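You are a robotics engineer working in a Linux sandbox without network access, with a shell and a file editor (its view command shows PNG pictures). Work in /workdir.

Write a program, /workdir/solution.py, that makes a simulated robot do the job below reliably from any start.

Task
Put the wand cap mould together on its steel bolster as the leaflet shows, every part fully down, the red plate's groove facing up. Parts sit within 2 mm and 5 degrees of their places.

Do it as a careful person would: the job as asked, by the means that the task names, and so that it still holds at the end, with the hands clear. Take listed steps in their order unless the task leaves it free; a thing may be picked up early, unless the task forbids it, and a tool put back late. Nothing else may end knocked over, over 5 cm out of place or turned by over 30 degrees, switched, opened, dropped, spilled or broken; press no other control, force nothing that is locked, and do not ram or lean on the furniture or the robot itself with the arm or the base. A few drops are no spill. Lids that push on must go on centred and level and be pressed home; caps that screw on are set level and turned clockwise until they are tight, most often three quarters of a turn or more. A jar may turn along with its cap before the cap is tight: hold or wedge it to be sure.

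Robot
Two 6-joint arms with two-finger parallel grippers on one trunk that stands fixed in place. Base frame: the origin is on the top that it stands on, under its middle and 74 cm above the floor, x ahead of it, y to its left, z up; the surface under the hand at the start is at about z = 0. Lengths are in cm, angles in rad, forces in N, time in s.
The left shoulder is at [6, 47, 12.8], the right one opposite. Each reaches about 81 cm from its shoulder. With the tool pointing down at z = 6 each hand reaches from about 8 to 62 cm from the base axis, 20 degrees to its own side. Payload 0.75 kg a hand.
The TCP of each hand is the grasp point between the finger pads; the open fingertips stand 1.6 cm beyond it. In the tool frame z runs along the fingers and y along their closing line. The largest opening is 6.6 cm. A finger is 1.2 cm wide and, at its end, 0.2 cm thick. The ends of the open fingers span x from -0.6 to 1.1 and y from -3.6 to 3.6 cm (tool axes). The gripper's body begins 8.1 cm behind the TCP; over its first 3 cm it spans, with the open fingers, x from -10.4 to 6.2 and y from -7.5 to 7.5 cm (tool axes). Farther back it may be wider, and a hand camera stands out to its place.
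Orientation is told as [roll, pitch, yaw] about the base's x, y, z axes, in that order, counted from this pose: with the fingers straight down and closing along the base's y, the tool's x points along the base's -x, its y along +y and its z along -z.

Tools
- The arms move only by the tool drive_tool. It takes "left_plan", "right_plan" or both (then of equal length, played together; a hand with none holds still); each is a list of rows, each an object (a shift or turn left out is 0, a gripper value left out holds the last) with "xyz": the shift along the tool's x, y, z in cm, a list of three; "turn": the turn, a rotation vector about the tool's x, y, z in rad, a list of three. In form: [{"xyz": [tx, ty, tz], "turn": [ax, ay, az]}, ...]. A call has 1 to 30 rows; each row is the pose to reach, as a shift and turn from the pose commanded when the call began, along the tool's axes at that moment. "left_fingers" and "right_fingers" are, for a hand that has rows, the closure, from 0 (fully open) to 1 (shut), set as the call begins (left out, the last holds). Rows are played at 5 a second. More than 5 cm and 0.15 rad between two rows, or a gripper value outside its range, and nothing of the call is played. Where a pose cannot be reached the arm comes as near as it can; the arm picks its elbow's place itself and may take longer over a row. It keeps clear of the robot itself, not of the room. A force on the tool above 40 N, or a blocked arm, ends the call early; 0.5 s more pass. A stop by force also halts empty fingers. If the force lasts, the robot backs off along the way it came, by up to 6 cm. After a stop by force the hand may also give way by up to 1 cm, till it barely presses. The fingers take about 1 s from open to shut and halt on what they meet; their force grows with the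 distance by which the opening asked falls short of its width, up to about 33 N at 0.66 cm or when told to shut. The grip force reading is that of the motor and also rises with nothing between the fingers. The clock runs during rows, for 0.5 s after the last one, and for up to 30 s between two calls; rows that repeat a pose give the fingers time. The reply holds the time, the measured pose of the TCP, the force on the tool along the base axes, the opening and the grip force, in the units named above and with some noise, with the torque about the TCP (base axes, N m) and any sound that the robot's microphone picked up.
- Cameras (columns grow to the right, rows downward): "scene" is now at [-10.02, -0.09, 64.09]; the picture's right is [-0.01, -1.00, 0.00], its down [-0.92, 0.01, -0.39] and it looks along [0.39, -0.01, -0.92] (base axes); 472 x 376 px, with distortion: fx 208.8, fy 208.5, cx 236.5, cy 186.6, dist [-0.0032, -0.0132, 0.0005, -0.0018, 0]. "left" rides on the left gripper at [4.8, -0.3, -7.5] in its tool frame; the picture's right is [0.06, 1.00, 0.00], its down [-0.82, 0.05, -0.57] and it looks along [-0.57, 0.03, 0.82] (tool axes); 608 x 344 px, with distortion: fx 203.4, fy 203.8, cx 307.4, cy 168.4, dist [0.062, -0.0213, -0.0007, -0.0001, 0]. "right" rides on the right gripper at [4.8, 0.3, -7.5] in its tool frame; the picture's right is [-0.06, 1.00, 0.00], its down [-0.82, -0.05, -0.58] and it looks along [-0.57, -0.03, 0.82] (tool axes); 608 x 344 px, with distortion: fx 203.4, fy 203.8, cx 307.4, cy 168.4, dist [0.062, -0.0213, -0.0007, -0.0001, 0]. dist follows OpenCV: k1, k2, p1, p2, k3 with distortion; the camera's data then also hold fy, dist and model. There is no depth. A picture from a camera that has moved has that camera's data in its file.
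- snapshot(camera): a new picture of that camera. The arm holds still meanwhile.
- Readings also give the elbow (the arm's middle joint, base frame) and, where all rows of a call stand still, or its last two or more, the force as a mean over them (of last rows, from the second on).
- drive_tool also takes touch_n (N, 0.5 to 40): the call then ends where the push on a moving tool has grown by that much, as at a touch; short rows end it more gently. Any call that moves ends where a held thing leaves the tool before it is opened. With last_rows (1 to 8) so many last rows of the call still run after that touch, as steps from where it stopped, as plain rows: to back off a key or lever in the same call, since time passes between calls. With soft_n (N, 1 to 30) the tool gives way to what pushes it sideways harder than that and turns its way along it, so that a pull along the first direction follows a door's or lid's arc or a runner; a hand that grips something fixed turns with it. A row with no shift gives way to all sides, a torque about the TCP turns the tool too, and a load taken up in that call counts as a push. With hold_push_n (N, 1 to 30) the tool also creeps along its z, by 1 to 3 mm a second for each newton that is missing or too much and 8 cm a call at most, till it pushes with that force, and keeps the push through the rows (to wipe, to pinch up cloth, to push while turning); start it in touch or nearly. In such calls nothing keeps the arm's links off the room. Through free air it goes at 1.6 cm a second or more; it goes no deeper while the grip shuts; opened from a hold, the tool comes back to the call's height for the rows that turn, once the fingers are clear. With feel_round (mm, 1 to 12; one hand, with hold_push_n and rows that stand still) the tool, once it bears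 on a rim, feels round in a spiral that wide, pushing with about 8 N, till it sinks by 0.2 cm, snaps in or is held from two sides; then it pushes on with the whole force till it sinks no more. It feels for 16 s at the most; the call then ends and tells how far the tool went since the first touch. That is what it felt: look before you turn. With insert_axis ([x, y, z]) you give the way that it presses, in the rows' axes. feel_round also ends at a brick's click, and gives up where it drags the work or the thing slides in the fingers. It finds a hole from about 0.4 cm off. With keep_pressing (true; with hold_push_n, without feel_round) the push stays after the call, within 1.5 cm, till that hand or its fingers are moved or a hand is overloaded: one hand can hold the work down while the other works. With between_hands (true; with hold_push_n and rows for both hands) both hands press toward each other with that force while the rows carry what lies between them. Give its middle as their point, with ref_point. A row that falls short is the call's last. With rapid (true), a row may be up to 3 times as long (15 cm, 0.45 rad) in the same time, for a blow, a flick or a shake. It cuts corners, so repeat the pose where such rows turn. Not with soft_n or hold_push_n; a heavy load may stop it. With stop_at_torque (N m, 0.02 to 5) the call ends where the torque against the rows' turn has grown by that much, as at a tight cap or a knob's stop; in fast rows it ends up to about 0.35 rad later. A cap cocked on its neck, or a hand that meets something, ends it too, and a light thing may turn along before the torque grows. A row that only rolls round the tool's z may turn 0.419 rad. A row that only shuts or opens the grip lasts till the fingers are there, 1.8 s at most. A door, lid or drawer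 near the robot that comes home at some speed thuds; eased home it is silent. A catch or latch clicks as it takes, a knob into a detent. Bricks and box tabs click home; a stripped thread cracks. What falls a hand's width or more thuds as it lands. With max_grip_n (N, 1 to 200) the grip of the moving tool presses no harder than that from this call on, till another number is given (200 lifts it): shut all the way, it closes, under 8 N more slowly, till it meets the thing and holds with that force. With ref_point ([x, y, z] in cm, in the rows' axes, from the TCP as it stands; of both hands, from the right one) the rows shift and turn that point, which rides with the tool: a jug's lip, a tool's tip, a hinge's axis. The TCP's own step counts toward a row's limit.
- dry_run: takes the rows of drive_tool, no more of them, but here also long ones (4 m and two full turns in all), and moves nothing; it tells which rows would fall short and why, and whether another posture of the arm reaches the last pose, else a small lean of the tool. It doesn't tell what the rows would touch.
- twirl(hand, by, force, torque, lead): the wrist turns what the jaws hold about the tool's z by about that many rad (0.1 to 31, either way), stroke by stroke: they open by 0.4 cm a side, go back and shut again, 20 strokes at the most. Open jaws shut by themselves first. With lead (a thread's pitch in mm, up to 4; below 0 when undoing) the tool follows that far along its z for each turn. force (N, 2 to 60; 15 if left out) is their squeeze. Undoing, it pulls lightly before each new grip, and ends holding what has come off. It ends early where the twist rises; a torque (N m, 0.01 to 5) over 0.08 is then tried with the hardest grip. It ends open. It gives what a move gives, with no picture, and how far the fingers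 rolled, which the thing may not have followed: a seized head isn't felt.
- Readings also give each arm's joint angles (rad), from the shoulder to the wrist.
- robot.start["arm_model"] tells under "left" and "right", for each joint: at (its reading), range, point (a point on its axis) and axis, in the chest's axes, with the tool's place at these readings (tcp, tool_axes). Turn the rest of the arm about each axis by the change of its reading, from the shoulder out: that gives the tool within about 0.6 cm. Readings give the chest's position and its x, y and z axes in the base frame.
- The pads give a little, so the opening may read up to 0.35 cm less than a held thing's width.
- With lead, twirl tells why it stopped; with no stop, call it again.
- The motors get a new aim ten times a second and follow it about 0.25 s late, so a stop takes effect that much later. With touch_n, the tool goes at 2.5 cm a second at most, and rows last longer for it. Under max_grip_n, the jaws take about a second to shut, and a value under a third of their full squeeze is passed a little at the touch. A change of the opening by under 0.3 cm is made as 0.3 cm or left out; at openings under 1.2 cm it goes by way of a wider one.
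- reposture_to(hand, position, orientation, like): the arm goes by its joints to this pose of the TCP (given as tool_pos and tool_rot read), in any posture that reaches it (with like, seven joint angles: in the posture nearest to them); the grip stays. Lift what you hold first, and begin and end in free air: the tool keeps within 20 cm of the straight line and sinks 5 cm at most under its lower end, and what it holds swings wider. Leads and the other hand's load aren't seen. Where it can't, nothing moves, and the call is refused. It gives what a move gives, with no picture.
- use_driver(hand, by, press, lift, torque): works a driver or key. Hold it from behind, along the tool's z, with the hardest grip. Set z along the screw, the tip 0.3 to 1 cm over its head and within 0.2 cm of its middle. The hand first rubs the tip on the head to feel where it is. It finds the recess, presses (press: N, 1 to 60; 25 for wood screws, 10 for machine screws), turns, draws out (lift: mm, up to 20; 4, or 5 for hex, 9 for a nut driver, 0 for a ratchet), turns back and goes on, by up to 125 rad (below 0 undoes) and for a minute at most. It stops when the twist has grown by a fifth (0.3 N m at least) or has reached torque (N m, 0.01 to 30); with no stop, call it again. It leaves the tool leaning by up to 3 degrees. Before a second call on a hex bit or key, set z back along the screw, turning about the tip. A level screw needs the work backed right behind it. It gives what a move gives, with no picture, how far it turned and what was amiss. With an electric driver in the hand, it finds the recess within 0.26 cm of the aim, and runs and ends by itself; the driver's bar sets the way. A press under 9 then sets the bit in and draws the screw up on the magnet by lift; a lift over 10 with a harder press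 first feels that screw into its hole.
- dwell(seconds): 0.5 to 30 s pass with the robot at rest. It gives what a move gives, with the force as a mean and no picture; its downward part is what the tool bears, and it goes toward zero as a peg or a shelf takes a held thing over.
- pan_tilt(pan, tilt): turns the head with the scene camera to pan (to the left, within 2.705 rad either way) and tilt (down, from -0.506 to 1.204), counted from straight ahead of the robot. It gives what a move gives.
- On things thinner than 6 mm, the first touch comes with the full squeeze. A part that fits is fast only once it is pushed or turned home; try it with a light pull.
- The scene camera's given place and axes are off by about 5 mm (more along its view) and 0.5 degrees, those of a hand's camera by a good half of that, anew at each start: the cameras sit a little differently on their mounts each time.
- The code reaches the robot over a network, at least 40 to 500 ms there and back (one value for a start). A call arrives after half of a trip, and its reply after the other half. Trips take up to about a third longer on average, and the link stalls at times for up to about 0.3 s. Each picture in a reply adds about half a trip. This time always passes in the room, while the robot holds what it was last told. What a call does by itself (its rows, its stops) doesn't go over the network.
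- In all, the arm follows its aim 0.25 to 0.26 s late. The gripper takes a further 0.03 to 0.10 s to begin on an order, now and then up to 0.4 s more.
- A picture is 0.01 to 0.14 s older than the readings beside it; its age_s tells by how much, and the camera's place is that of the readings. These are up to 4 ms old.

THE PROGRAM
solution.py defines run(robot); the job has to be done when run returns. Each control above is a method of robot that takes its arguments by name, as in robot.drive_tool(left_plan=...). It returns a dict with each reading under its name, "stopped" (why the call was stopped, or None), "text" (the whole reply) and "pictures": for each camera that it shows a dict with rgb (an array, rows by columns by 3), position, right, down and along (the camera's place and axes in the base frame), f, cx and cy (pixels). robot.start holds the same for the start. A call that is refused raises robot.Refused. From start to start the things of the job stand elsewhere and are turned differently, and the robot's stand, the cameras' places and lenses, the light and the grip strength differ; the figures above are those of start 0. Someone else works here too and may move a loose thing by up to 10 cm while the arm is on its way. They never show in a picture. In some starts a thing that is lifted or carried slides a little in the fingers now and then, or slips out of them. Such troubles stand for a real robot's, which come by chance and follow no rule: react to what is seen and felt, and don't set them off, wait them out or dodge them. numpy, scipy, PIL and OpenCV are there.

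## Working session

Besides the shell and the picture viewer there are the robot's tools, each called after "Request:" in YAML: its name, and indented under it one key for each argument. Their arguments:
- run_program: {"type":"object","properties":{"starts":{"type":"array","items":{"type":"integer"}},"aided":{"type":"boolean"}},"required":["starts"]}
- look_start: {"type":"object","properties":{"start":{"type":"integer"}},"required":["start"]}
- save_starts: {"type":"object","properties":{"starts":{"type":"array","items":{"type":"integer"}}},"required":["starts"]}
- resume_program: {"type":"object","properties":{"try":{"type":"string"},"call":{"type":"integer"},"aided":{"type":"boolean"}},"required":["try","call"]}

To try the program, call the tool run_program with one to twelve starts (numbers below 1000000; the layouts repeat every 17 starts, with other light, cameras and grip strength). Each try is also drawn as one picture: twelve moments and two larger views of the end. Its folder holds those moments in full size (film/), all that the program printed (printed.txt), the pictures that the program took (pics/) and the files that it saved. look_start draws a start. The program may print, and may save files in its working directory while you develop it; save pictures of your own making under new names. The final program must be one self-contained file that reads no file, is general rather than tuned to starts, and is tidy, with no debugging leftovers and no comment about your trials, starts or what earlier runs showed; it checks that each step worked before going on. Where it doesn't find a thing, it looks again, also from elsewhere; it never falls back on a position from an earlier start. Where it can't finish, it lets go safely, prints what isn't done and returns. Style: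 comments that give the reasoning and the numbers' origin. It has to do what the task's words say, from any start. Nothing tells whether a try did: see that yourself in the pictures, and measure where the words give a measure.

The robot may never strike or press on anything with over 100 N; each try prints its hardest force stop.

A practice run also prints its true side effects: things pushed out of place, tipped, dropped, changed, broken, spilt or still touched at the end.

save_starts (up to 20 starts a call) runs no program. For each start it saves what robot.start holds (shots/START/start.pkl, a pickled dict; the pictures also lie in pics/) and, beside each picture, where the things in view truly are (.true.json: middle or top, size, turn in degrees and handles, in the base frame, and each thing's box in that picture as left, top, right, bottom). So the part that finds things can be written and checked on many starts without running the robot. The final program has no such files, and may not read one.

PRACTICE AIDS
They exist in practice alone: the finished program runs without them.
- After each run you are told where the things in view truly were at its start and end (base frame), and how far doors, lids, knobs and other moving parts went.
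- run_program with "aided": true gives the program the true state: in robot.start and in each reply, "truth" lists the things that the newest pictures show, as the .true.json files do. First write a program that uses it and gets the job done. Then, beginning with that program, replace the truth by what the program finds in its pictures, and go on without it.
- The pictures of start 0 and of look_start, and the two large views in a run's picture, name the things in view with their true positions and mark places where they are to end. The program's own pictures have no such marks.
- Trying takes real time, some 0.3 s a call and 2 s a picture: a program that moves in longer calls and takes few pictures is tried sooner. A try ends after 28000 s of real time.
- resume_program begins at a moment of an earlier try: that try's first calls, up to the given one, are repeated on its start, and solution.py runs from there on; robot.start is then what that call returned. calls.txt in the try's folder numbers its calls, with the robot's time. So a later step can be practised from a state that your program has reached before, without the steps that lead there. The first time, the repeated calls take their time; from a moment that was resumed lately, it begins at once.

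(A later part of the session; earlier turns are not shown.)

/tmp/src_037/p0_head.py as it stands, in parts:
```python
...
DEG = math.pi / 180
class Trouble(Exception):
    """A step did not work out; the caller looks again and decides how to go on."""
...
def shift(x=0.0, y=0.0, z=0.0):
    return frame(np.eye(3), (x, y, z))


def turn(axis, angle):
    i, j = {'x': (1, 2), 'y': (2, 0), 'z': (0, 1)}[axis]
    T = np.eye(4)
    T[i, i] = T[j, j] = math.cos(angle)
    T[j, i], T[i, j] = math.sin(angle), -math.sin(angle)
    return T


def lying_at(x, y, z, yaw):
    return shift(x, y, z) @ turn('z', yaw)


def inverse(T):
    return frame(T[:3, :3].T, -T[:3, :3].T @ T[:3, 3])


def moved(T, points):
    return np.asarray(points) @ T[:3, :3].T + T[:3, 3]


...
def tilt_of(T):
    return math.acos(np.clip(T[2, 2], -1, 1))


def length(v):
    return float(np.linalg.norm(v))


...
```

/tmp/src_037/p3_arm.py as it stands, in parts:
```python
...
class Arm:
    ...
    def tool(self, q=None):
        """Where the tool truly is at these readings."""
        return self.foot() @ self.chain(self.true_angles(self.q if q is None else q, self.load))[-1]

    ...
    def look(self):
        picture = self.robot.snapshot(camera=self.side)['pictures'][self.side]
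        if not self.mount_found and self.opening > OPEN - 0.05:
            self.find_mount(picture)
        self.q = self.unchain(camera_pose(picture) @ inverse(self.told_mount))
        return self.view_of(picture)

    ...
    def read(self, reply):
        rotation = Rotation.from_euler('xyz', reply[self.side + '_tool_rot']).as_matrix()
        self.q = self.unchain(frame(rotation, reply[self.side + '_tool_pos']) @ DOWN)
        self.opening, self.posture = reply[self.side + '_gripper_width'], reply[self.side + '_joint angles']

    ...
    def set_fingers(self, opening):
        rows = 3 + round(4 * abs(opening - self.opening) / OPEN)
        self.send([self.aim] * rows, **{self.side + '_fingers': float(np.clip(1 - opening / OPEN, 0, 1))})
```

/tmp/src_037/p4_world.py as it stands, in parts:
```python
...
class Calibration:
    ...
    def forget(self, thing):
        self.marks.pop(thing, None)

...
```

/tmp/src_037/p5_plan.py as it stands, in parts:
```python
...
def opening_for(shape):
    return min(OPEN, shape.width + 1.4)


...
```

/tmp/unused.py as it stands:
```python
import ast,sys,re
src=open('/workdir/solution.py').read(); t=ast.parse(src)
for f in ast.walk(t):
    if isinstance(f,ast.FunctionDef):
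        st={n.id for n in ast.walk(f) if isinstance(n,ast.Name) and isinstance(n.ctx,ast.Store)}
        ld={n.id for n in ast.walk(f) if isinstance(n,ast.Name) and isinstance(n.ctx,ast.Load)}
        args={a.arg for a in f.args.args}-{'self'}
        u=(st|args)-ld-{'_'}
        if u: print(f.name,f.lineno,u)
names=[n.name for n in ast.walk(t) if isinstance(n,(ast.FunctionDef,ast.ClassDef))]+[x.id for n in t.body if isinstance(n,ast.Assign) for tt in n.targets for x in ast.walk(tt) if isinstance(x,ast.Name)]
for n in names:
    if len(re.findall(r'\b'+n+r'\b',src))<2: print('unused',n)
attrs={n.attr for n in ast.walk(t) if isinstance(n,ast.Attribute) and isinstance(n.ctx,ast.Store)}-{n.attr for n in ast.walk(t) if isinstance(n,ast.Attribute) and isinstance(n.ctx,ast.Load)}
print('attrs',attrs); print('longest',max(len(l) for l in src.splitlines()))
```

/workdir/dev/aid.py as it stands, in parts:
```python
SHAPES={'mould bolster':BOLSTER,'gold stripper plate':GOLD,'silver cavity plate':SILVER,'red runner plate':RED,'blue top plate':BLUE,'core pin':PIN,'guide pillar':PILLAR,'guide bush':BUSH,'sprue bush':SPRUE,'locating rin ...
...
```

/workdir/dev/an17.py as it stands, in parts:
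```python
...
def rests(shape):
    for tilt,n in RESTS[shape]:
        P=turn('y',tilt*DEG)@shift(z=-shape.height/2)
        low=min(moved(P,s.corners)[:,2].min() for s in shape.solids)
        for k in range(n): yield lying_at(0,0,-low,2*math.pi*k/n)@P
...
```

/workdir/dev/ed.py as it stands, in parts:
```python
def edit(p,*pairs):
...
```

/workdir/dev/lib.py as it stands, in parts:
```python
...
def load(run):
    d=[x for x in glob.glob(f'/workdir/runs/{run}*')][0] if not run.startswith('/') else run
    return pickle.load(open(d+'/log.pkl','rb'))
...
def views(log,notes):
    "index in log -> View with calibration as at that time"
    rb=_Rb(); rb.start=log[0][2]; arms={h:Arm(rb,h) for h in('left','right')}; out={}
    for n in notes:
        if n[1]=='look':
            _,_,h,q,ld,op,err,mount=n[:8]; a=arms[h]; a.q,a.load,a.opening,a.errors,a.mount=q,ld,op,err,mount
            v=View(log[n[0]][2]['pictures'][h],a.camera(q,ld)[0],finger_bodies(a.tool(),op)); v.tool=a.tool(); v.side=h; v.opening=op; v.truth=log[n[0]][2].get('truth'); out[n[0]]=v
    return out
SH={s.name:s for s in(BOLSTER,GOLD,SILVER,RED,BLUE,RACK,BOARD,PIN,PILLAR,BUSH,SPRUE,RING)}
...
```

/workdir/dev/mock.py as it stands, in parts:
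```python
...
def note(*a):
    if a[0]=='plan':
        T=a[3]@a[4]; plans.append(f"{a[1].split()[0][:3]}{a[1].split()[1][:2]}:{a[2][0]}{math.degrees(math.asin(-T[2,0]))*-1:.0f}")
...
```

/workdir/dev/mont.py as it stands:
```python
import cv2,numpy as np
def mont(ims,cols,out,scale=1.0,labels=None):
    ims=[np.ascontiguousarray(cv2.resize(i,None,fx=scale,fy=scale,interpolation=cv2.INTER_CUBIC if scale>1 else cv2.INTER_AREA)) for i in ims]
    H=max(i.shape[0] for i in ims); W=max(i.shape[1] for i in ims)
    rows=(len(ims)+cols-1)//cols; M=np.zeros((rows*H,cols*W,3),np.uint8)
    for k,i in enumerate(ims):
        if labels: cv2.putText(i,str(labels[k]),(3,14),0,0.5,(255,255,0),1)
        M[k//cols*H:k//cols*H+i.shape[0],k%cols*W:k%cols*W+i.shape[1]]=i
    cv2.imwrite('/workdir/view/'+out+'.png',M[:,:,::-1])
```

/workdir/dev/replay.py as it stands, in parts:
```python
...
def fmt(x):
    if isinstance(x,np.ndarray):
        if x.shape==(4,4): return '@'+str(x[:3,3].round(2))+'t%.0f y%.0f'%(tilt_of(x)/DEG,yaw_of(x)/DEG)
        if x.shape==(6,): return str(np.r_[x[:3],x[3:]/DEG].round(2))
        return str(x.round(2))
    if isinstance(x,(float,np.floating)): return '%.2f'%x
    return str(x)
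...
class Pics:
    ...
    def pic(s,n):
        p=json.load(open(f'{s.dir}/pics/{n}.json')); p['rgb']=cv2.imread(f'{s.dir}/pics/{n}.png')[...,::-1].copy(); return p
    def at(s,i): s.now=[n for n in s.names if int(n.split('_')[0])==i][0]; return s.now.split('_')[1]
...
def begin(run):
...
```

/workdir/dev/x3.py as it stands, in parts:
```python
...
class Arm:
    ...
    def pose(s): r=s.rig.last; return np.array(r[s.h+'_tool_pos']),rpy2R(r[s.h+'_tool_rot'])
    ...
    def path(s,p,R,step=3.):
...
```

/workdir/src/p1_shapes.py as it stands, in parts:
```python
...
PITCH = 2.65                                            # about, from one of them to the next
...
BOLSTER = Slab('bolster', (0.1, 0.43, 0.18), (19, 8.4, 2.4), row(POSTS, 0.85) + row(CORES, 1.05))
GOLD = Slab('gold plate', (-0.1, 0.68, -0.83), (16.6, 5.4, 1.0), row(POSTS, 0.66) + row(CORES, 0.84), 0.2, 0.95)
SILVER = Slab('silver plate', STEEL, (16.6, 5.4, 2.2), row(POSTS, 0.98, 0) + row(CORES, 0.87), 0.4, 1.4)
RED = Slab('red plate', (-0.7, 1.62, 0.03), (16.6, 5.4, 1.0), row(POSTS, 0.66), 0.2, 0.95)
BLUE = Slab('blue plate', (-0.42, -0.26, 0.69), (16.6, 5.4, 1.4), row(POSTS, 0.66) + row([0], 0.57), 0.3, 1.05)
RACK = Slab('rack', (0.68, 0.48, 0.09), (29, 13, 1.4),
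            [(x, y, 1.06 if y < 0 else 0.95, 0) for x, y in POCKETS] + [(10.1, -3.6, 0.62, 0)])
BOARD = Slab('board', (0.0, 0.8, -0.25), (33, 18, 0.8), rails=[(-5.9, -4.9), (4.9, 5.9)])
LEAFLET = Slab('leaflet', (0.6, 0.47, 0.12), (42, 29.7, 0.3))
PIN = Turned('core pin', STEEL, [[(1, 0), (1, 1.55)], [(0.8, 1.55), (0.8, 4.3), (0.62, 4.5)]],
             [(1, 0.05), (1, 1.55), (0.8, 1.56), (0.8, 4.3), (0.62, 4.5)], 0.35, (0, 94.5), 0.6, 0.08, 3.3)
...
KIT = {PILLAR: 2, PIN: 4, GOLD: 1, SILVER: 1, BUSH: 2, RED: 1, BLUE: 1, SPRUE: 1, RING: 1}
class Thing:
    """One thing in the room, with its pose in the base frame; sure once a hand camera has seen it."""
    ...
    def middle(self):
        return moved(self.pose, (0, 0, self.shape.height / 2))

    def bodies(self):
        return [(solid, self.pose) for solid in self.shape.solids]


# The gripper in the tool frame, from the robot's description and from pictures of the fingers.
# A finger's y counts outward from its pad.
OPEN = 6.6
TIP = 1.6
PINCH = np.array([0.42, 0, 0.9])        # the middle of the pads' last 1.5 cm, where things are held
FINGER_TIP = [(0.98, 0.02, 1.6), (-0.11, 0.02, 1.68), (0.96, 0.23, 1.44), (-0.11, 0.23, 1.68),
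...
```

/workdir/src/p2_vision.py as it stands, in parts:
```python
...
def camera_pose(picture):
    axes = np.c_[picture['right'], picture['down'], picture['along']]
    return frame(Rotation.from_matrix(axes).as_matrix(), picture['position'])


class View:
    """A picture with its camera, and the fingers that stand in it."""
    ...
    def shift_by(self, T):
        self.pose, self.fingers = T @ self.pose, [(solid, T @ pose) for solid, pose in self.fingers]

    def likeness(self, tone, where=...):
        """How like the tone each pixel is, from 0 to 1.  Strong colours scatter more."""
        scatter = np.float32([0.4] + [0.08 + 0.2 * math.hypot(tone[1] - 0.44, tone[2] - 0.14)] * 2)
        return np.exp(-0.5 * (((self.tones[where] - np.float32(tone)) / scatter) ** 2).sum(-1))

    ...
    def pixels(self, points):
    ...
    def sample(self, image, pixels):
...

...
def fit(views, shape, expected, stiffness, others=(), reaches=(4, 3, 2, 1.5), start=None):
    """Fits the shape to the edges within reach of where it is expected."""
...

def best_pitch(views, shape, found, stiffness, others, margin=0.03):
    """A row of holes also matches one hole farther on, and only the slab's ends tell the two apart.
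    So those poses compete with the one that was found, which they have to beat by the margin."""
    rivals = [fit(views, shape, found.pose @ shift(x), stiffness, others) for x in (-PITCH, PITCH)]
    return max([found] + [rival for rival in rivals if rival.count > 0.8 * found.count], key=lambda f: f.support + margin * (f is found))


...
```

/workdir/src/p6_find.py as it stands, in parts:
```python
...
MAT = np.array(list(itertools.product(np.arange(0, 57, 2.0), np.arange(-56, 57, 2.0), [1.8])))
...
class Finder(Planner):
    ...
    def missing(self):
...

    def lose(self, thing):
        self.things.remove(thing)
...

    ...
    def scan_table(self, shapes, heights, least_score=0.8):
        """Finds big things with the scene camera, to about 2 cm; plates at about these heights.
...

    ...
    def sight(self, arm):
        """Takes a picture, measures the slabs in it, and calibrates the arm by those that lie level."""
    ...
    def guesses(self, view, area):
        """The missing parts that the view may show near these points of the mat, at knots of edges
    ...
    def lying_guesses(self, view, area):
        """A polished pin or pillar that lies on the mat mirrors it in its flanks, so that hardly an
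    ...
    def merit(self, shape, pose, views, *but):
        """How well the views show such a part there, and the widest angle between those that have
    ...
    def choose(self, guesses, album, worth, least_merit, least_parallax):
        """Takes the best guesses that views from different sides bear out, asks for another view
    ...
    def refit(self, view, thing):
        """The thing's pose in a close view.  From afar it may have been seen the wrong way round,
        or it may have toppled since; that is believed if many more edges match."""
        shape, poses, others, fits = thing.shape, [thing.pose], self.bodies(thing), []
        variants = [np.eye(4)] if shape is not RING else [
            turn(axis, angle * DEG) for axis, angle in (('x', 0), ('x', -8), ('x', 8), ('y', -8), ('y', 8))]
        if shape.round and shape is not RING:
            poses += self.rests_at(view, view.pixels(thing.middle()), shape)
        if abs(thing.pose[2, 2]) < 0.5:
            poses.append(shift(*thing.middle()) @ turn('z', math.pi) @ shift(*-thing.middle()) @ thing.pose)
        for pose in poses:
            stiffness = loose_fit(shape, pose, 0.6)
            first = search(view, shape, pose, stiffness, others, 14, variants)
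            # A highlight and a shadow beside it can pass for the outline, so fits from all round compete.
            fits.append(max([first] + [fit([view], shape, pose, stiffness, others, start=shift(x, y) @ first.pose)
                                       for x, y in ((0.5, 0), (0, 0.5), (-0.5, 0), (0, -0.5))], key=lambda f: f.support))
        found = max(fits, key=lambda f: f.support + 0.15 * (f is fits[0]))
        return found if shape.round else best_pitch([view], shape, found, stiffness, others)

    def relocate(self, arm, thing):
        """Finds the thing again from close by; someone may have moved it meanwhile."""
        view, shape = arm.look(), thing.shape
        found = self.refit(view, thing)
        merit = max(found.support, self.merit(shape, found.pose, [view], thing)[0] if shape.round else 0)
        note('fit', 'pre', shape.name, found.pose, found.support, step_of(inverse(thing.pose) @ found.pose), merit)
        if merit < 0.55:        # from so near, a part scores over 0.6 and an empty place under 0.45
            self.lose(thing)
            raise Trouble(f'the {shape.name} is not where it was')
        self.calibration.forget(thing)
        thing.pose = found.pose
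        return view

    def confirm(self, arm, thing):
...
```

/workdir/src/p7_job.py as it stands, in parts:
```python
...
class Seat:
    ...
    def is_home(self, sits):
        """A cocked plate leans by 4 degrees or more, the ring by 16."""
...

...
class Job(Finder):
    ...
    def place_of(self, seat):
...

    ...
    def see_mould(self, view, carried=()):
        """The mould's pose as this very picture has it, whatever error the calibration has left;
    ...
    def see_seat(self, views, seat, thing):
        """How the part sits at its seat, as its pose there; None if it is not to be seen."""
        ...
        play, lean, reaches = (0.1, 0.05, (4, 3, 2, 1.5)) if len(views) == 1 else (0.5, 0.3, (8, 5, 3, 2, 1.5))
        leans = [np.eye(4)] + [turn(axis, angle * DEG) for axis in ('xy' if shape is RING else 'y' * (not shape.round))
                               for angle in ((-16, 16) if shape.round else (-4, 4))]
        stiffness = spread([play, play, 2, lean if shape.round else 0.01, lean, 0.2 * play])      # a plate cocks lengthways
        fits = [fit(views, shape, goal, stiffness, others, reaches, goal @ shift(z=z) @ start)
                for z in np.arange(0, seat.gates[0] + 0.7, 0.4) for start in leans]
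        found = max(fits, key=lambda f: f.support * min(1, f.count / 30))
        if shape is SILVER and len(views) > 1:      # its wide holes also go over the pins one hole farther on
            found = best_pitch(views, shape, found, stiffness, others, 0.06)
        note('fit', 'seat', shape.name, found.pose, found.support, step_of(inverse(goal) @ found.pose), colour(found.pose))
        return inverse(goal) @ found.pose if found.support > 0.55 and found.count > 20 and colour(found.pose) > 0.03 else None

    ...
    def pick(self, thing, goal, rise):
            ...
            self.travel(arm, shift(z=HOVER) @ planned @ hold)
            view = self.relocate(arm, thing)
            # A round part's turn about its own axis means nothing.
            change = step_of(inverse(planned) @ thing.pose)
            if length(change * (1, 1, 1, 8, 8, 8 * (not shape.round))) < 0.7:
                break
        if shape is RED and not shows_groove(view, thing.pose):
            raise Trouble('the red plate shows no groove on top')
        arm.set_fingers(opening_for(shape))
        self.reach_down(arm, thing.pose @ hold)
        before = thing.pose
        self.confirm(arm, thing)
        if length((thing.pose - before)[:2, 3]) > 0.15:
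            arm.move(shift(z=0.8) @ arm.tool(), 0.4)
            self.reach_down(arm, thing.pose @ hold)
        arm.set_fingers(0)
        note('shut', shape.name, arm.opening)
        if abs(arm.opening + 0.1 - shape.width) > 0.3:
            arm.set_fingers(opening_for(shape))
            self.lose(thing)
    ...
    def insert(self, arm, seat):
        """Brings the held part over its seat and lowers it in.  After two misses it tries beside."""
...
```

```bash
cd /workdir; cat > dev/an97.py <<'E'
exec(open('/workdir/dev/replay.py').read())
O={}
for d in sorted(glob.glob('/workdir/runs/0[23]*')):
    if not os.path.exists(d+'/log.pkl'): continue
    log,notes=load(d)
    for n in notes:
        if n[1]=='shut': O.setdefault(n[2],[]).append(n[3])
for k,v in O.items(): print(k,SH[k].width,len(v),np.percentile(v,[0,1,3,50,97,99,100]).round(2),sorted(v)[-5:],sorted(v)[:5])
job,arms,seq=begin('039_start112')
job.things=[t for t in job.things if not t.shape.round]
t=Thing(PIN,lying_at(10.9,-23.9,0,math.atan2(-1.35,1.85))@PIN.rests[1][0][0]); job.things.append(t); P=t.pose
for i in 409,589:
    v=arms[RB.at(i)].look()
    for p in P,shift(*t.middle())@turn('z',math.pi)@shift(*-t.middle())@P:
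        t.pose=p; f=job.refit(v,t); print(i,fmt(p),'->',fmt(f.pose),'%.2f'%f.support,'merit %.2f'%job.merit(PIN,f.pose,[v],t)[0])
    t.pose=P
E
time OMP_NUM_THREADS=1 python dev/an97.py;  grep -n "" runs/038_start99/printed.txt; ls runs/038_start99/pics | grep png | sed 's/.png//' | sort -n | sed -n '35,90p' | tr '\n' ' '
```

```text
guide pillar 1.2 120 [1.05 1.06 1.06 1.08 1.1  1.1  1.11] [1.1, 1.1, 1.1, 1.1, 1.11] [1.05, 1.06, 1.06, 1.06, 1.06]
core pin 1.6 254 [1.46 1.47 1.47 1.5  1.52 1.52 1.54] [1.52, 1.52, 1.52, 1.52, 1.54] [1.46, 1.47, 1.47, 1.47, 1.47]
gold plate 5.4 57 [5.34 5.34 5.34 5.36 5.38 5.38 5.38] [5.37, 5.37, 5.38, 5.38, 5.38] [5.34, 5.34, 5.34, 5.35, 5.35]
silver plate 5.4 58 [5.35 5.35 5.35 5.38 5.39 5.39 5.4 ] [5.39, 5.39, 5.39, 5.39, 5.4] [5.35, 5.35, 5.35, 5.36, 5.36]
guide bush 1.7 116 [1.64 1.64 1.65 1.67 1.7  1.7  1.7 ] [1.7, 1.7, 1.7, 1.7, 1.7] [1.64, 1.64, 1.65, 1.65, 1.65]
red plate 5.4 57 [5.34 5.34 5.34 5.36 5.38 5.38 5.38] [5.38, 5.38, 5.38, 5.38, 5.38] [5.34, 5.34, 5.34, 5.34, 5.35]
blue plate 5.4 55 [5.34 5.34 5.35 5.36 5.38 5.38 5.38] [5.38, 5.38, 5.38, 5.38, 5.38] [5.34, 5.34, 5.35, 5.35, 5.35]
sprue bush 2.36 60 [2.24 2.24 2.24 2.26 2.29 2.32 2.37] [2.29, 2.29, 2.29, 2.29, 2.37] [2.24, 2.24, 2.24, 2.24, 2.24]
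locating ring 4.72 54 [4.56 4.57 4.58 4.65 4.73 4.74 4.74] [4.72, 4.72, 4.73, 4.74, 4.74] [4.56, 4.58, 4.58, 4.58, 4.59]
409 @[  9.09 -22.58   1.13]t94 y144 -> @[ 12.86 -25.01   1.03]t95 y-35 0.57 merit 0.73
409 @[ 12.71 -25.22   1.13]t94 y-36 -> @[ 12.86 -25.01   1.03]t95 y-35 0.57 merit 0.73
589 @[  9.09 -22.58   1.13]t94 y144 -> @[  9.7  -22.37   1.09]t95 y143 0.43 merit 0.39
589 @[ 12.71 -25.22   1.13]t94 y-36 -> @[ 13.23 -24.57   1.16]t95 y-40 0.42 merit 0.35
1:core pin: the fingers did not close on the core pin
2:The mould is assembled.
144_left 151_right 154_right 159_right 164_right 169_right 175_left 178_left 182_left 186_left 190_left 194_left 198_left 206_right 209_right 212_right 217_right 222_scene 226_right 235_right 242_right 246_right 257_right 265_right 269_right 276_right 283_right 286_right 297_right 305_right 313_left 326_left 334_left 337_left 347_left 354_left 362_right 370_right 378_right 381_right 390_right 397_right 402_right 410_right 427_scene 431_right 434_right 437_right 440_right 443_right 446_right 454_left 457_left 460_left 467_right 471_right 
real	0m47.240s
user	0m38.519s
sys	0m5.684s
```

```bash
cd /workdir; python - <<'E'
import sys; sys.path.insert(0,'/workdir/dev')
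from mont import mont
import cv2,os
d='/workdir/runs/038_start99/pics/'
n=['402_right','410_right','431_right','446_right']
mont([cv2.imread(d+x+'.png')[...,::-1].copy() for x in n],2,'a',1,n)
E
ls runs/038_start99/pics | grep png | sed 's/.png//' | sort -n | sed -n '1,36p' | tr '\n' ' '
```

```text
000_left 000_right 000_scene 012_scene 018_left 022_left 025_left 029_left 034_left 038_left 043_left 052_right 056_right 059_right 063_right 068_right 072_right 077_right 080_right 084_right 088_right 092_right 096_right 100_right 103_right 107_right 110_right 118_left 122_left 127_left 130_left 134_left 137_left 141_left 144_left 151_right 
```

View /workdir/view/a.png

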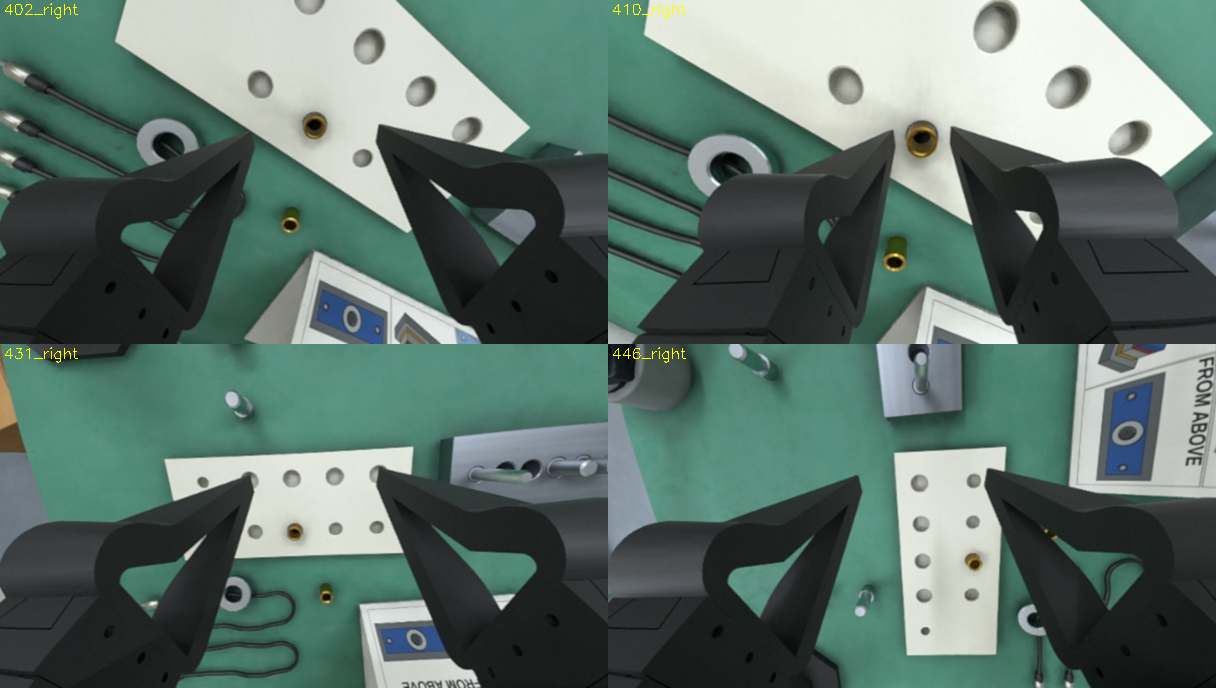

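Request:
save_starts:
  starts: [99,100,101,102,103,104,105,106,107,108,109,110,111,113,115]

```text
shots/99: start.pkl, pics/000_scene.true.json, pics/000_right.true.json, pics/000_left.true.json
shots/100: start.pkl, pics/000_scene.true.json, pics/000_right.true.json, pics/000_left.true.json
shots/101: start.pkl, pics/000_scene.true.json, pics/000_right.true.json, pics/000_left.true.json
shots/102: start.pkl, pics/000_scene.true.json, pics/000_right.true.json, pics/000_left.true.json
shots/103: start.pkl, pics/000_scene.true.json, pics/000_right.true.json, pics/000_left.true.json
shots/104: start.pkl, pics/000_scene.true.json, pics/000_right.true.json, pics/000_left.true.json
shots/105: start.pkl, pics/000_scene.true.json, pics/000_right.true.json, pics/000_left.true.json
shots/106: start.pkl, pics/000_scene.true.json, pics/000_right.true.json, pics/000_left.true.json
shots/107: start.pkl, pics/000_scene.true.json, pics/000_right.true.json, pics/000_left.true.json
shots/108: start.pkl, pics/000_scene.true.json, pics/000_right.true.json, pics/000_left.true.json
shots/109: start.pkl, pics/000_scene.true.json, pics/000_right.true.json, pics/000_left.true.json
shots/110: start.pkl, pics/000_scene.true.json, pics/000_right.true.json, pics/000_left.true.json
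shots/111: start.pkl, pics/000_scene.true.json, pics/000_right.true.json, pics/000_left.true.json
shots/113: start.pkl, pics/000_scene.true.json, pics/000_right.true.json, pics/000_left.true.json
shots/115: start.pkl, pics/000_scene.true.json, pics/000_right.true.json, pics/000_left.true.json
```

```bash
cd /workdir; python - <<'E'
exec(open('/workdir/dev/ed.py').read())
edit('src/p1_shapes.py',
 ("""    def bodies(self):
        return [(solid, self.pose) for solid in self.shape.solids]
""","""    def bodies(self):
        return [(solid, self.pose) for solid in self.shape.solids]

    def is_lying(self):
        return abs(self.pose[2, 2]) < 0.5

    def end_for_end(self):
        return shift(*self.middle()) @ turn('z', math.pi) @ shift(*-self.middle()) @ self.pose
"""))
edit('src/p6_find.py',
 ("""        if abs(thing.pose[2, 2]) < 0.5:
            poses.append(shift(*thing.middle()) @ turn('z', math.pi) @ shift(*-thing.middle()) @ thing.pose)
""","""        if thing.is_lying():
            poses.append(thing.end_for_end())
"""),
 ("""        if merit < 0.55:        # from so near, a part scores over 0.6 and an empty place under 0.45
            self.lose(thing)
            raise Trouble(f'the {shape.name} is not where it was')
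        self.calibration.forget(thing)
        thing.pose = found.pose
        return view
""","""        # From so near, a part scores over 0.6 and an empty place under 0.45.  The mirroring flanks
        # of a lying part can mislead the fit, while its tone shows that it has not moved.
        if merit > 0.55:
            self.calibration.forget(thing)
            thing.pose = found.pose
        elif not thing.is_lying() or self.merit(shape, thing.pose, [view], thing)[0] < 0.7:
            self.lose(thing)
            raise Trouble(f'the {shape.name} is not where it was')
        return view
"""))
edit('src/p7_job.py',
 ("""            arm.set_fingers(opening_for(shape))
            self.lose(thing)
            raise Trouble(f'the fingers did not close on the {shape.name}')
""","""            by_the_head = shape.round and thing.is_lying() and abs(arm.opening + 0.1 - 2 * shape.radius) < 0.2
            arm.set_fingers(opening_for(shape))
            if by_the_head:
                thing.pose = thing.end_for_end()
                raise Trouble(f'the {shape.name} lies the other way round')
            self.lose(thing)
            raise Trouble(f'the fingers did not close on the {shape.name}')
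"""))
E
grep -n "is_lying\|radius" src/p6_find.py src/p7_job.py | head -20
cat > dev/an98.py <<'E'
exec(open('/workdir/dev/replay.py').read())
exec(open('/workdir/dev/aid.py').read().split('def aided_survey')[0])
for run in sys.argv[1:]:
    t0=time.process_time(); RB=Pics(run); job=Job(RB); job.park=lambda:None; arms={a.side:a for a in job.arms}; first=True; album=[]; g=[]; w=np.ones(len(MAT)); k=0
    for n in RB.names:
        RB.now=n; side=n.split('_')[1]
        if side=='scene':
            if not first: break
            first=False; job.scan_table([LEAFLET,RACK,BOLSTER,RED,GOLD,BLUE,SILVER,BOARD],[0.8]); job.bolster=next(t for t in job.things if t.shape is BOLSTER); continue
        v=job.sight(arms[side]); T=arms[side].tool()
        if abs(T[2,3]-17)<1.5 and abs(tilt_of(T)/DEG-158)<3:
            k+=1; album=album[-24:]+[v]
            if any(s.round for s in job.missing()): g=job.choose(g+job.guesses(v,MAT)+job.lying_guesses(v,MAT),album,w,0.78,25*DEG); last=k
    job.choose(g,album,w,0.78,0)
    TR=[t for f in glob.glob(f"/workdir/shots/{run.split('start')[1]}/pics/*.true.json") for t in (lambda j:j if isinstance(j,list) else j.get('things',j.get('truth')))(json.load(open(f)))]
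    out=[]
    for t in job.things:
        c=[x for x in TR if SHAPES.get(x['name']) is t.shape]; d=min([length((t.middle()-x.get('centre',x.get('middle')))[:2]) for x in c],default=-1)
        if d>0.9 or d<0 and t.shape in KIT or t.shape.round and tilt_of(t.pose)>0.1: out.append('%s %s t%.0f d%.1f'%(t.shape.name,t.middle().round(1),tilt_of(t.pose)/DEG,d))
    print(run,'views',last,'of',k,'missing',[s.name for s in job.missing()],out,'cpu %.0f'%(time.process_time()-t0),flush=True)
E
(OMP_NUM_THREADS=1 python dev/an98.py 038_start{99,100,101,102,103,104,105,106} > /tmp/a.txt 2>&1 &  OMP_NUM_THREADS=1 python dev/an98.py 039_start{107,108,109,110,111,112,113,114,115} > /tmp/b.txt 2>&1; wait); cat /tmp/a.txt /tmp/b.txt
```

```text
src/p6_find.py:14:def nearness(point, radius):
src/p6_find.py:15:    return np.exp(-0.5 * ((MAT[:, :2] - point[:2]) ** 2).sum(1) / radius ** 2)
src/p6_find.py:220:            if thing.shape is RACK and upright and shape.radius < 1.1 and any(math.hypot(x - u, y - v) < 1.6 for u, v in POCKETS):
src/p6_find.py:397:        if thing.is_lying():
src/p6_find.py:419:        elif not thing.is_lying() or self.merit(shape, thing.pose, [view], thing)[0] < 0.7:
src/p7_job.py:257:            by_the_head = shape.round and thing.is_lying() and abs(arm.opening + 0.1 - 2 * shape.radius) < 0.2
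038_start99 views 12 of 33 missing [] ['locating ring [ 45.1 -34.2   0.8] t6 d0.7'] cpu 62
038_start100 views 7 of 10 missing [] [] cpu 43
038_start101 views 9 of 23 missing [] ['bolster [32.6  1.6  1.2] t0 d1.0', 'red plate [36.2 43.7  2.1] t0 d1.6', 'gold plate [36.1 35.2  2.1] t0 d1.5', 'blue plate [36.  26.7  2.3] t0 d1.4', 'silver plate [42.7  1.   1.1] t0 d1.1', 'guide pillar [ 37.6 -15.4   4. ] t0 d1.2', 'guide pillar [ 37.4 -20.5   4.1] t0 d1.0', 'guide bush [ 37.2 -25.8   1.7] t0 d1.0', 'guide bush [ 44.1 -42.    1.1] t0 d1.0', 'core pin [ 27.4 -46.3   0.9] t94 d0.6', 'locating ring [ 44.  -25.7   0.4] t1 d1.0', 'core pin [24.8 10.2  2.3] t0 d1.3'] cpu 43
038_start102 views 18 of 18 missing [] [] cpu 45
038_start103 views 17 of 17 missing [] [] cpu 57
038_start104 views 8 of 11 missing [] ['red plate [32.5 45.1  2.1] t0 d1.6', 'gold plate [32.  36.7  2.1] t0 d1.4', 'blue plate [31.5 28.2  2.3] t0 d1.3', 'silver plate [30.9 19.7  2.7] t0 d1.1', 'guide bush [39.3  1.5  1.1] t0 d0.9'] cpu 49
038_start105 views 7 of 9 missing [] ['red plate [35.3 44.2  2.1] t0 d1.1', 'gold plate [34.7 35.7  2.1] t0 d0.9', 'blue plate [34.2 27.2  2.3] t0 d0.9'] cpu 48
038_start106 views 9 of 11 missing [] [] cpu 68
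039_start107 views 8 of 10 missing [] ['locating ring [ 42. -16.   1.] t17 d0.5'] cpu 58
039_start108 views 18 of 18 missing [] ['red plate [35.7 44.   2.1] t0 d1.0', 'gold plate [35.7 35.6  2.1] t0 d0.9', 'locating ring [ 45.5 -32.    1. ] t13 d0.7'] cpu 44
039_start109 views 9 of 10 missing [] ['board [37.6 26.9  0.4] t0 d2.9', 'locating ring [ 46.  -34.2   0.7] t7 d0.8'] cpu 39
039_start110 views 19 of 19 missing [] ['red plate [33.5 45.   2.3] t3 d1.4', 'gold plate [33.7 36.6  2.1] t0 d1.3', 'blue plate [33.9 28.1  2.3] t0 d1.1', 'silver plate [34.1 19.7  2.7] t0 d1.0', 'guide pillar [ 37.3 -18.8   4. ] t0 d1.0', 'locating ring [ 41.6 -30.9   1.5] t35 d1.1', 'guide bush [ 37.2 -24.    1.7] t0 d0.9', 'guide bush [ 30.6 -46.7   1.1] t0 d1.1'] cpu 51
039_start111 views 7 of 8 missing [] ['locating ring [ 35.7 -40.1   1.1] t18 d0.4'] cpu 48
039_start112 views 8 of 10 missing [] [] cpu 48
039_start113 views 10 of 13 missing [] ['core pin [ 45.4 -34.1   0.9] t94 d0.6', 'locating ring [ 40.4 -45.    1. ] t27 d0.7'] cpu 60
039_start114 views 18 of 18 missing [] ['silver plate [22.4 14.9  2.2] t6 d1.0', 'board [34.8 27.7  0.4] t0 d1.0', 'sprue bush [ 18.1 -33.8   1.4] t0 d1.4', 'core pin [ 17.3 -28.    2.3] t0 d1.3', 'core pin [ 24.1 -28.6   2.3] t0 d1.3', 'guide pillar [ 38.1 -23.9   4. ] t0 d1.5', 'guide bush [ 38.  -29.3   1.7] t0 d1.4', 'guide pillar [ 37.9 -18.7   4.1] t0 d1.4', 'guide bush [ 42.7 -10.    1.1] t0 d1.2', 'core pin [ 46.2 -44.3   0.9] t94 d1.8', 'locating ring [ 34.7 -46.7   0.4] t2 d1.8'] cpu 55
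039_start115 views 11 of 12 missing [] [] cpu 44
```

```bash
cd /workdir; python - <<'E'
exec(open('/workdir/dev/ed.py').read())
edit('src/p1_shapes.py',("        return abs(self.pose[2, 2]) < 0.5\n","        return self.shape.round and abs(self.pose[2, 2]) < 0.5\n"))
edit('src/p7_job.py',("by_the_head = shape.round and thing.is_lying()","by_the_head = thing.is_lying()"))
E
cat > dev/an99.py <<'E'
exec(open('/workdir/dev/replay.py').read())
_bp=best_pitch
def best_pitch(views,shape,found,st,others,margin=0.03):
    if margin>0.05: print('   found %.2f %d'%(found.support,found.count),['%.2f %d'%(r.support,r.count) for r in (fit(views,shape,found.pose@shift(x),st,others) for x in(-PITCH,PITCH))],end=' ')
    return _bp(views,shape,found,st,others,margin)
for run in sys.argv[1:]:
    job,arms,seq=begin(run); sc=[k for k,n in enumerate(RB.names) if 'scene' in n]
    # the views just before the glance that follows the silver plate's step
    def has(k,sh):
        RB.now=RB.names[k]; p=RB.pic(RB.now); v=View(p,camera_pose(p)); P=moved(job.bolster.pose@shift(z=5.6),[(x,y,0) for x in(-5,0,5) for y in(-1.8,1.8)])
        return v.sample(v.likeness(sh.tone),v.pixels(P)[None]).mean()
    g=[has(k,GOLD) for k in sc]; k0=max(i for i in range(len(sc)) if g[i]>0.25)
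    while has(sc[k0+1],GOLD)>0.25: k0+=1
    k=sc[k0+1]; job.things=[t for t in job.things if t.shape in(BOLSTER,RACK,RED,BLUE,BOARD)]
    for s in job.seats[:7]: s.thing=Thing(s.shape,job.place_of(s)); job.things.append(s.thing)
    seat=job.seats[7]; t=Thing(SILVER,job.place_of(seat)); job.things.append(t); views=[]
    for n in RB.names[k-2:k]:
        RB.now=n; v=arms[n.split('_')[1]].look(); m=job.see_mould(v)
        if m is not None: v.shift_by(job.bolster.pose@inverse(m)); views.append(v)
    print(run,RB.names[k-2:k],end=' '); sits=job.see_seat(views,seat,t); print(None if sits is None else (fmt(sits),seat.is_home(sits)),flush=True)
E
(OMP_NUM_THREADS=1 python dev/an99.py 038_start{99,100,101,102,103,104,105,106} > /tmp/a.txt 2>&1 &  OMP_NUM_THREADS=1 python dev/an99.py 039_start{114,107,108,109,110,111,113,115} > /tmp/b.txt 2>&1; wait); cat /tmp/a.txt /tmp/b.txt
```

```text
038_start99 ['701_left', '704_left']    found 0.93 349 ['0.72 352', '0.75 344'] ('@[ 0.05 -0.12  0.03]t0 y-0', True)
038_start100 ['521_left', '524_left']    found 0.85 250 ['0.70 286', '0.81 226'] ('@[-0.01 -0.02  0.03]t0 y0', True)
Traceback (most recent call last):
  File "/workdir/dev/an99.py", line 12, in <module>
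    g=[has(k,GOLD) for k in sc]; k0=max(i for i in range(len(sc)) if g[i]>0.25)
                                    ~~~^^^^^^^^^^^^^^^^^^^^^^^^^^^^^^^^^^^^^^^^
ValueError: max() iterable argument is empty
Traceback (most recent call last):
  File "/workdir/dev/an99.py", line 12, in <module>
    g=[has(k,GOLD) for k in sc]; k0=max(i for i in range(len(sc)) if g[i]>0.25)
                                    ~~~^^^^^^^^^^^^^^^^^^^^^^^^^^^^^^^^^^^^^^^^
ValueError: max() iterable argument is empty
```

```bash
cd /workdir; sed -i '/g=\[has/d; /while has/d; s/k=sc\[k0+1\]/k=sc[9]/' dev/an99.py; (OMP_NUM_THREADS=1 python dev/an99.py 038_start{101,102,103,105,106} > /tmp/a.txt 2>&1 &  OMP_NUM_THREADS=1 python dev/an99.py 039_start{114,107,108,109,111,113,115} > /tmp/b.txt 2>&1; wait); cat /tmp/a.txt /tmp/b.txt
```

```text
038_start101 ['599_left', '602_left']    found 0.83 297 ['0.63 321', '0.73 263'] ('@[ 0.11 -0.07  0.03]t1 y1', True)
038_start102 ['552_right', '555_right']    found 0.88 291 ['0.79 259', '0.66 317'] ('@[-0.14  0.08  0.01]t0 y-0', True)
038_start103 ['537_left', '540_left']    found 0.86 309 ['0.64 336', '0.70 296'] ('@[0.07 0.02 0.04]t0 y-0', True)
038_start105 ['513_left', '516_left']    found 0.88 302 ['0.60 370', '0.78 248'] ('@[ 0.18 -0.01  0.06]t0 y0', True)
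038_start106 ['506_right', '509_right']    found 0.86 312 ['0.71 295', '0.65 333'] ('@[-0.17 -0.03  0.02]t0 y-0', True)
039_start114 ['605_left', '608_left']    found 0.69 314 ['0.81 344', '0.65 288'] ('@[-2.75  0.07  0.03]t0 y-0', False)
039_start107 ['502_left', '505_left']    found 0.86 357 ['0.62 389', '0.68 334'] ('@[0.06 0.13 0.03]t0 y0', True)
039_start108 ['552_left', '555_left']    found 0.81 361 ['0.59 395', '0.68 320'] ('@[-0.03  0.13  0.01]t0 y0', True)
039_start109 ['508_left', '511_left']    found 0.87 308 ['0.65 353', '0.73 270'] ('@[ 0.14 -0.05  0.04]t0 y-0', True)
039_start111 ['499_left', '502_left']    found 0.86 433 ['0.59 453', '0.62 431'] ('@[-0.02 -0.11  0.04]t0 y-0', True)
039_start113 ['596_left', '599_left']    found 0.87 344 ['0.67 360', '0.66 333'] ('@[0.1  0.05 0.05]t0 y-0', True)
039_start115 ['500_left', '503_left']    found 0.88 355 ['0.68 369', '0.70 347'] ('@[0.08 0.13 0.03]t0 y-0', True)
```

```bash
cd /workdir; python - <<'E'
exec(open('/workdir/dev/ed.py').read())
edit('src/p2_vision.py',("stiffness, others, margin=0.03):","stiffness, others):"),
 ('''    """A row of holes also matches one hole farther on, and only the slab's ends tell the two apart.
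    So those poses compete with the one that was found, which they have to beat by the margin."""''',
  '''    """A row of holes also matches one hole farther on, so those poses compete with the one that was
    found.  Only the slab's ends tell them apart; an end in sight is worth 0.06 or more of support."""'''),
 ("f.support + margin * (f is found)","f.support + 0.03 * (f is found)"))
edit('src/p7_job.py',("stiffness, others, 0.06)","stiffness, others)"))
E
(OMP_NUM_THREADS=1 python dev/mock.py 12 2>&1 | tail -4) & (OMP_NUM_THREADS=1 python dev/mock.py 3 2>&1 | tail -4); wait; python dev/build.py final; grep -c "note(" solution.py; python /tmp/unused.py; diff /tmp/solution_038.py solution.py; rm -rf /tmp/src_040; cp -r src /tmp/src_040; cp solution.py /tmp/solution_040.py
```

```text
The mould is assembled.
3 ok t=1385 calls=581 pics=133 cpu=64 guipi:r27 guipi:r12 corpi:r20 corpi:r12 corpi:r12 corpi:r4 golpl:l12 silpl:l12 guibu:r35 guibu:r12 redpl:l12 blupl:l12 sprbu:r12 locri:r-16 
    151 129 213 [60] 135 154 211 [60] 124 126 141 [108] 98 90 139 [110] 93 71 108 [112] 61 76 113 [111] 96 152 [129] 97 [62] 150 48 [139] 71 [170] 140 152 392 275 [21] 166 194 227 297 [22] 157 48 [88] 88 [104] 132 47 [120] 83 [102] 76 88 116 [65] 71 46 131 [91] 85 [88] 85 162 167 141 178 162 167 166 167 166
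The mould is assembled.
12 ok t=1376 calls=593 pics=136 cpu=63 guipi:r12 guipi:r12 corpi:r12 corpi:r12 corpi:r12 corpi:r-45 corpi:r12 golpl:l12 silpl:l18 guibu:r12 guibu:r12 redpl:l12 blupl:l12 sprbu:r12 locri:r-8 
    122 149 226 [59] 141 90 207 [60] 105 112 159 [110] 96 89 132 [111] 87 71 110 [110] 89 95 117 [110] 95 98 [82] 97 [64] 149 49 [146] 66 [121] 185 212 388 278 [21] 187 144 274 296 [22] 161 48 [90] 69 [64] 130 45 [146] 81 [101] 88 106 109 [65] 63 67 126 [90] 78 [88] 178 145 169 176 178 145 178 145 169 176
2213 lines
0
edges 168 {'eye'}
edges 306 {'eye'}
free_spots 1523 {'cost'}
rests_for 2045 {'foot'}
attrs set()
longest 148
226a227
> PITCH = 2.65                                            # about, from one of them to the next
271a273,278
>     def is_lying(self):
>         return self.shape.round and abs(self.pose[2, 2]) < 0.5
> 
>     def end_for_end(self):
>         return shift(*self.middle()) @ turn('z', math.pi) @ shift(*-self.middle()) @ self.pose
> 
494a502,509
>     def streaks(self, tone):
>         """The two ends of each small patch of this tone."""
>         labels, sizes = cv2.connectedComponentsWithStats((self.likeness(tone) > 0.15).astype(np.uint8))[1:3]
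>         for label in np.flatnonzero((sizes[:, 4] > 60) & (sizes[:, 4] < 3000)):
>             pixels = np.argwhere(labels == label)[:, ::-1]
>             middle, axis = pixels.mean(0), np.linalg.eigh(np.cov(pixels.T))[1][:, 1]
>             yield middle + np.outer(np.percentile((pixels - middle) @ axis, (1, 99)), axis)
> 
586a602,608
> def best_pitch(views, shape, found, stiffness, others):
>     """A row of holes also matches one hole farther on, so those poses compete with the one that was
>     found.  Only the slab's ends tell them apart; an end in sight is worth 0.06 or more of support."""
>     rivals = [fit(views, shape, found.pose @ shift(x), stiffness, others) for x in (-PITCH, PITCH)]
>     return max([found] + [rival for rival in rivals if rival.count > 0.8 * found.count], key=lambda f: f.support + 0.03 * (f is found))
> 
> 
1250c1272,1274
<             # A fit that is off by a hole's pitch reaches 0.65, one that mistakes a plate's lean 0.8.
---
>             if rough and shape in (BOLSTER, GOLD, SILVER):
>                 found = best_pitch([view], shape, found, stiffness, others)
>             # A fit that mistakes a plate's lean still reaches 0.8.
1309c1333
<         return max(fits, key=lambda f: f.support * f.count)
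---
>         return best_pitch(views, shape, max(fits, key=lambda f: f.support * f.count), stiffness, others)
1362c1386,1387
<         """For each way in which a part can rest near the pixel, the pose that matches the picture best."""
---
>         """For each way in which a part can rest near the pixel, the pose that matches the picture best.
>         Of a lying part the pixel may show an end, so that is looked for farther round."""
1364c1389
<             best = 0.24, None, None
---
>             best, reach = (0.24, None, None), round(14 + 10 * math.sin(tilt_of(attitudes[0][0])))
1369c1394
<                     score, offset = view.best_shift(*view.trace(edges, place @ attitude[0]), 14)
---
>                     score, offset = view.best_shift(*view.trace(edges, place @ attitude[0]), reach)
1390a1416,1429
>     def lying_guesses(self, view, area):
>         """A polished pin or pillar that lies on the mat mirrors it in its flanks, so that hardly an
>         edge shows.  But its back is a bright streak of its own length."""
>         found = []
>         for ends in view.streaks(STEEL):
>             ends = view.ground(ends, 1.4)
>             middle, way = ends.mean(0), ends[1] - ends[0]
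>             if length(middle - view.pose[:3, 3]) < SIGHT and np.linalg.norm(area - middle, axis=1).min() < 4:
>                 for shape, about in itertools.product((PIN, PILLAR), (0, math.pi)):
>                     if shape in self.missing() and abs(length(way) - shape.height) < 0.8:
>                         pose = lying_at(*middle[:2], 0, math.atan2(way[1], way[0]) + about) @ shape.rests[1][0][0]
>                         found.append((shape, fit([view], shape, pose, loose_fit(shape, pose, 0.1), (), (2, 1.5)).pose))
>         return found
> 
1450c1489
<             guesses = self.choose(guesses + self.guesses(view, area), album, worth, 0.78, 25 * DEG)
---
>             guesses = self.choose(guesses + self.guesses(view, area) + self.lying_guesses(view, area), album, worth, 0.78, 25 * DEG)
1465c1504
<     def find_missing(self):
---
>     def find_missing(self, loose=()):
1467c1506,1507
<         and then all over the mat."""
---
>         and then all over the mat.  The loose parts near a change are looked for anew too, since a
>         falling part may have knocked them."""
1475c1515,1519
<             self.hunt(60.0 * (self.changes() | (near > 0.95)), 0.58)
---
>             changed = self.changes()
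>             for thing in loose:
>                 if changed[nearness(thing.middle(), 2) > 0.6].any():
>                     self.things.remove(thing)
>             self.hunt(60.0 * (changed | (near > 0.95)), 0.58)
1503,1504c1547,1548
<         if abs(thing.pose[2, 2]) < 0.5:
<             poses.append(shift(*thing.middle()) @ turn('z', math.pi) @ shift(*-thing.middle()) @ thing.pose)
---
>         if thing.is_lying():
>             poses.append(thing.end_for_end())
1511c1555,1556
<         return max(fits, key=lambda f: f.support + 0.15 * (f is fits[0]))
---
>         found = max(fits, key=lambda f: f.support + 0.15 * (f is fits[0]))
>         return found if shape.round else best_pitch([view], shape, found, stiffness, others)
1518c1563,1568
<         if merit < 0.55:        # from so near, a part scores over 0.6 and an empty place under 0.45
---
>         # From so near, a part scores over 0.6 and an empty place under 0.45.  The mirroring flanks
>         # of a lying part can mislead the fit, while its tone shows that it has not moved.
>         if merit > 0.55:
>             self.calibration.forget(thing)
>             thing.pose = found.pose
>         elif not thing.is_lying() or self.merit(shape, thing.pose, [view], thing)[0] < 0.7:
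1521,1522d1570
<         self.calibration.forget(thing)
<         thing.pose = found.pose
1619a1668,1670
>     def small_parts(self):
>         return [thing for shape in KIT if shape.round for thing in self.loose(shape)]
> 
1645c1696,1697
<                 found = wide if wide.support > max(0.7, found.support + 0.2) and wide.count > 80 else found
---
>                 if wide.support > max(0.7, found.support + 0.2) and wide.count > 80:
>                     found = best_pitch([view], stack, wide, spread([0.5, 0.5, 0.1, 0.005, 0.005, 0.02]), others)
1696a1749,1750
>         if shape is SILVER and len(views) > 1:      # its wide holes also go over the pins one hole farther on
>             found = best_pitch(views, shape, found, stiffness, others)
1791a1846
>             by_the_head = thing.is_lying() and abs(arm.opening + 0.1 - 2 * shape.radius) < 0.2
1792a1848,1850
>             if by_the_head:
>                 thing.pose = thing.end_for_end()
>                 raise Trouble(f'the {shape.name} lies the other way round')
2079c2137
<             self.find_missing()
---
>             self.find_missing(self.small_parts())
2081a2140,2141
>             for thing in self.small_parts():        # it may have been taken for one of them, or lie behind one
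>                 self.things.remove(thing)
```

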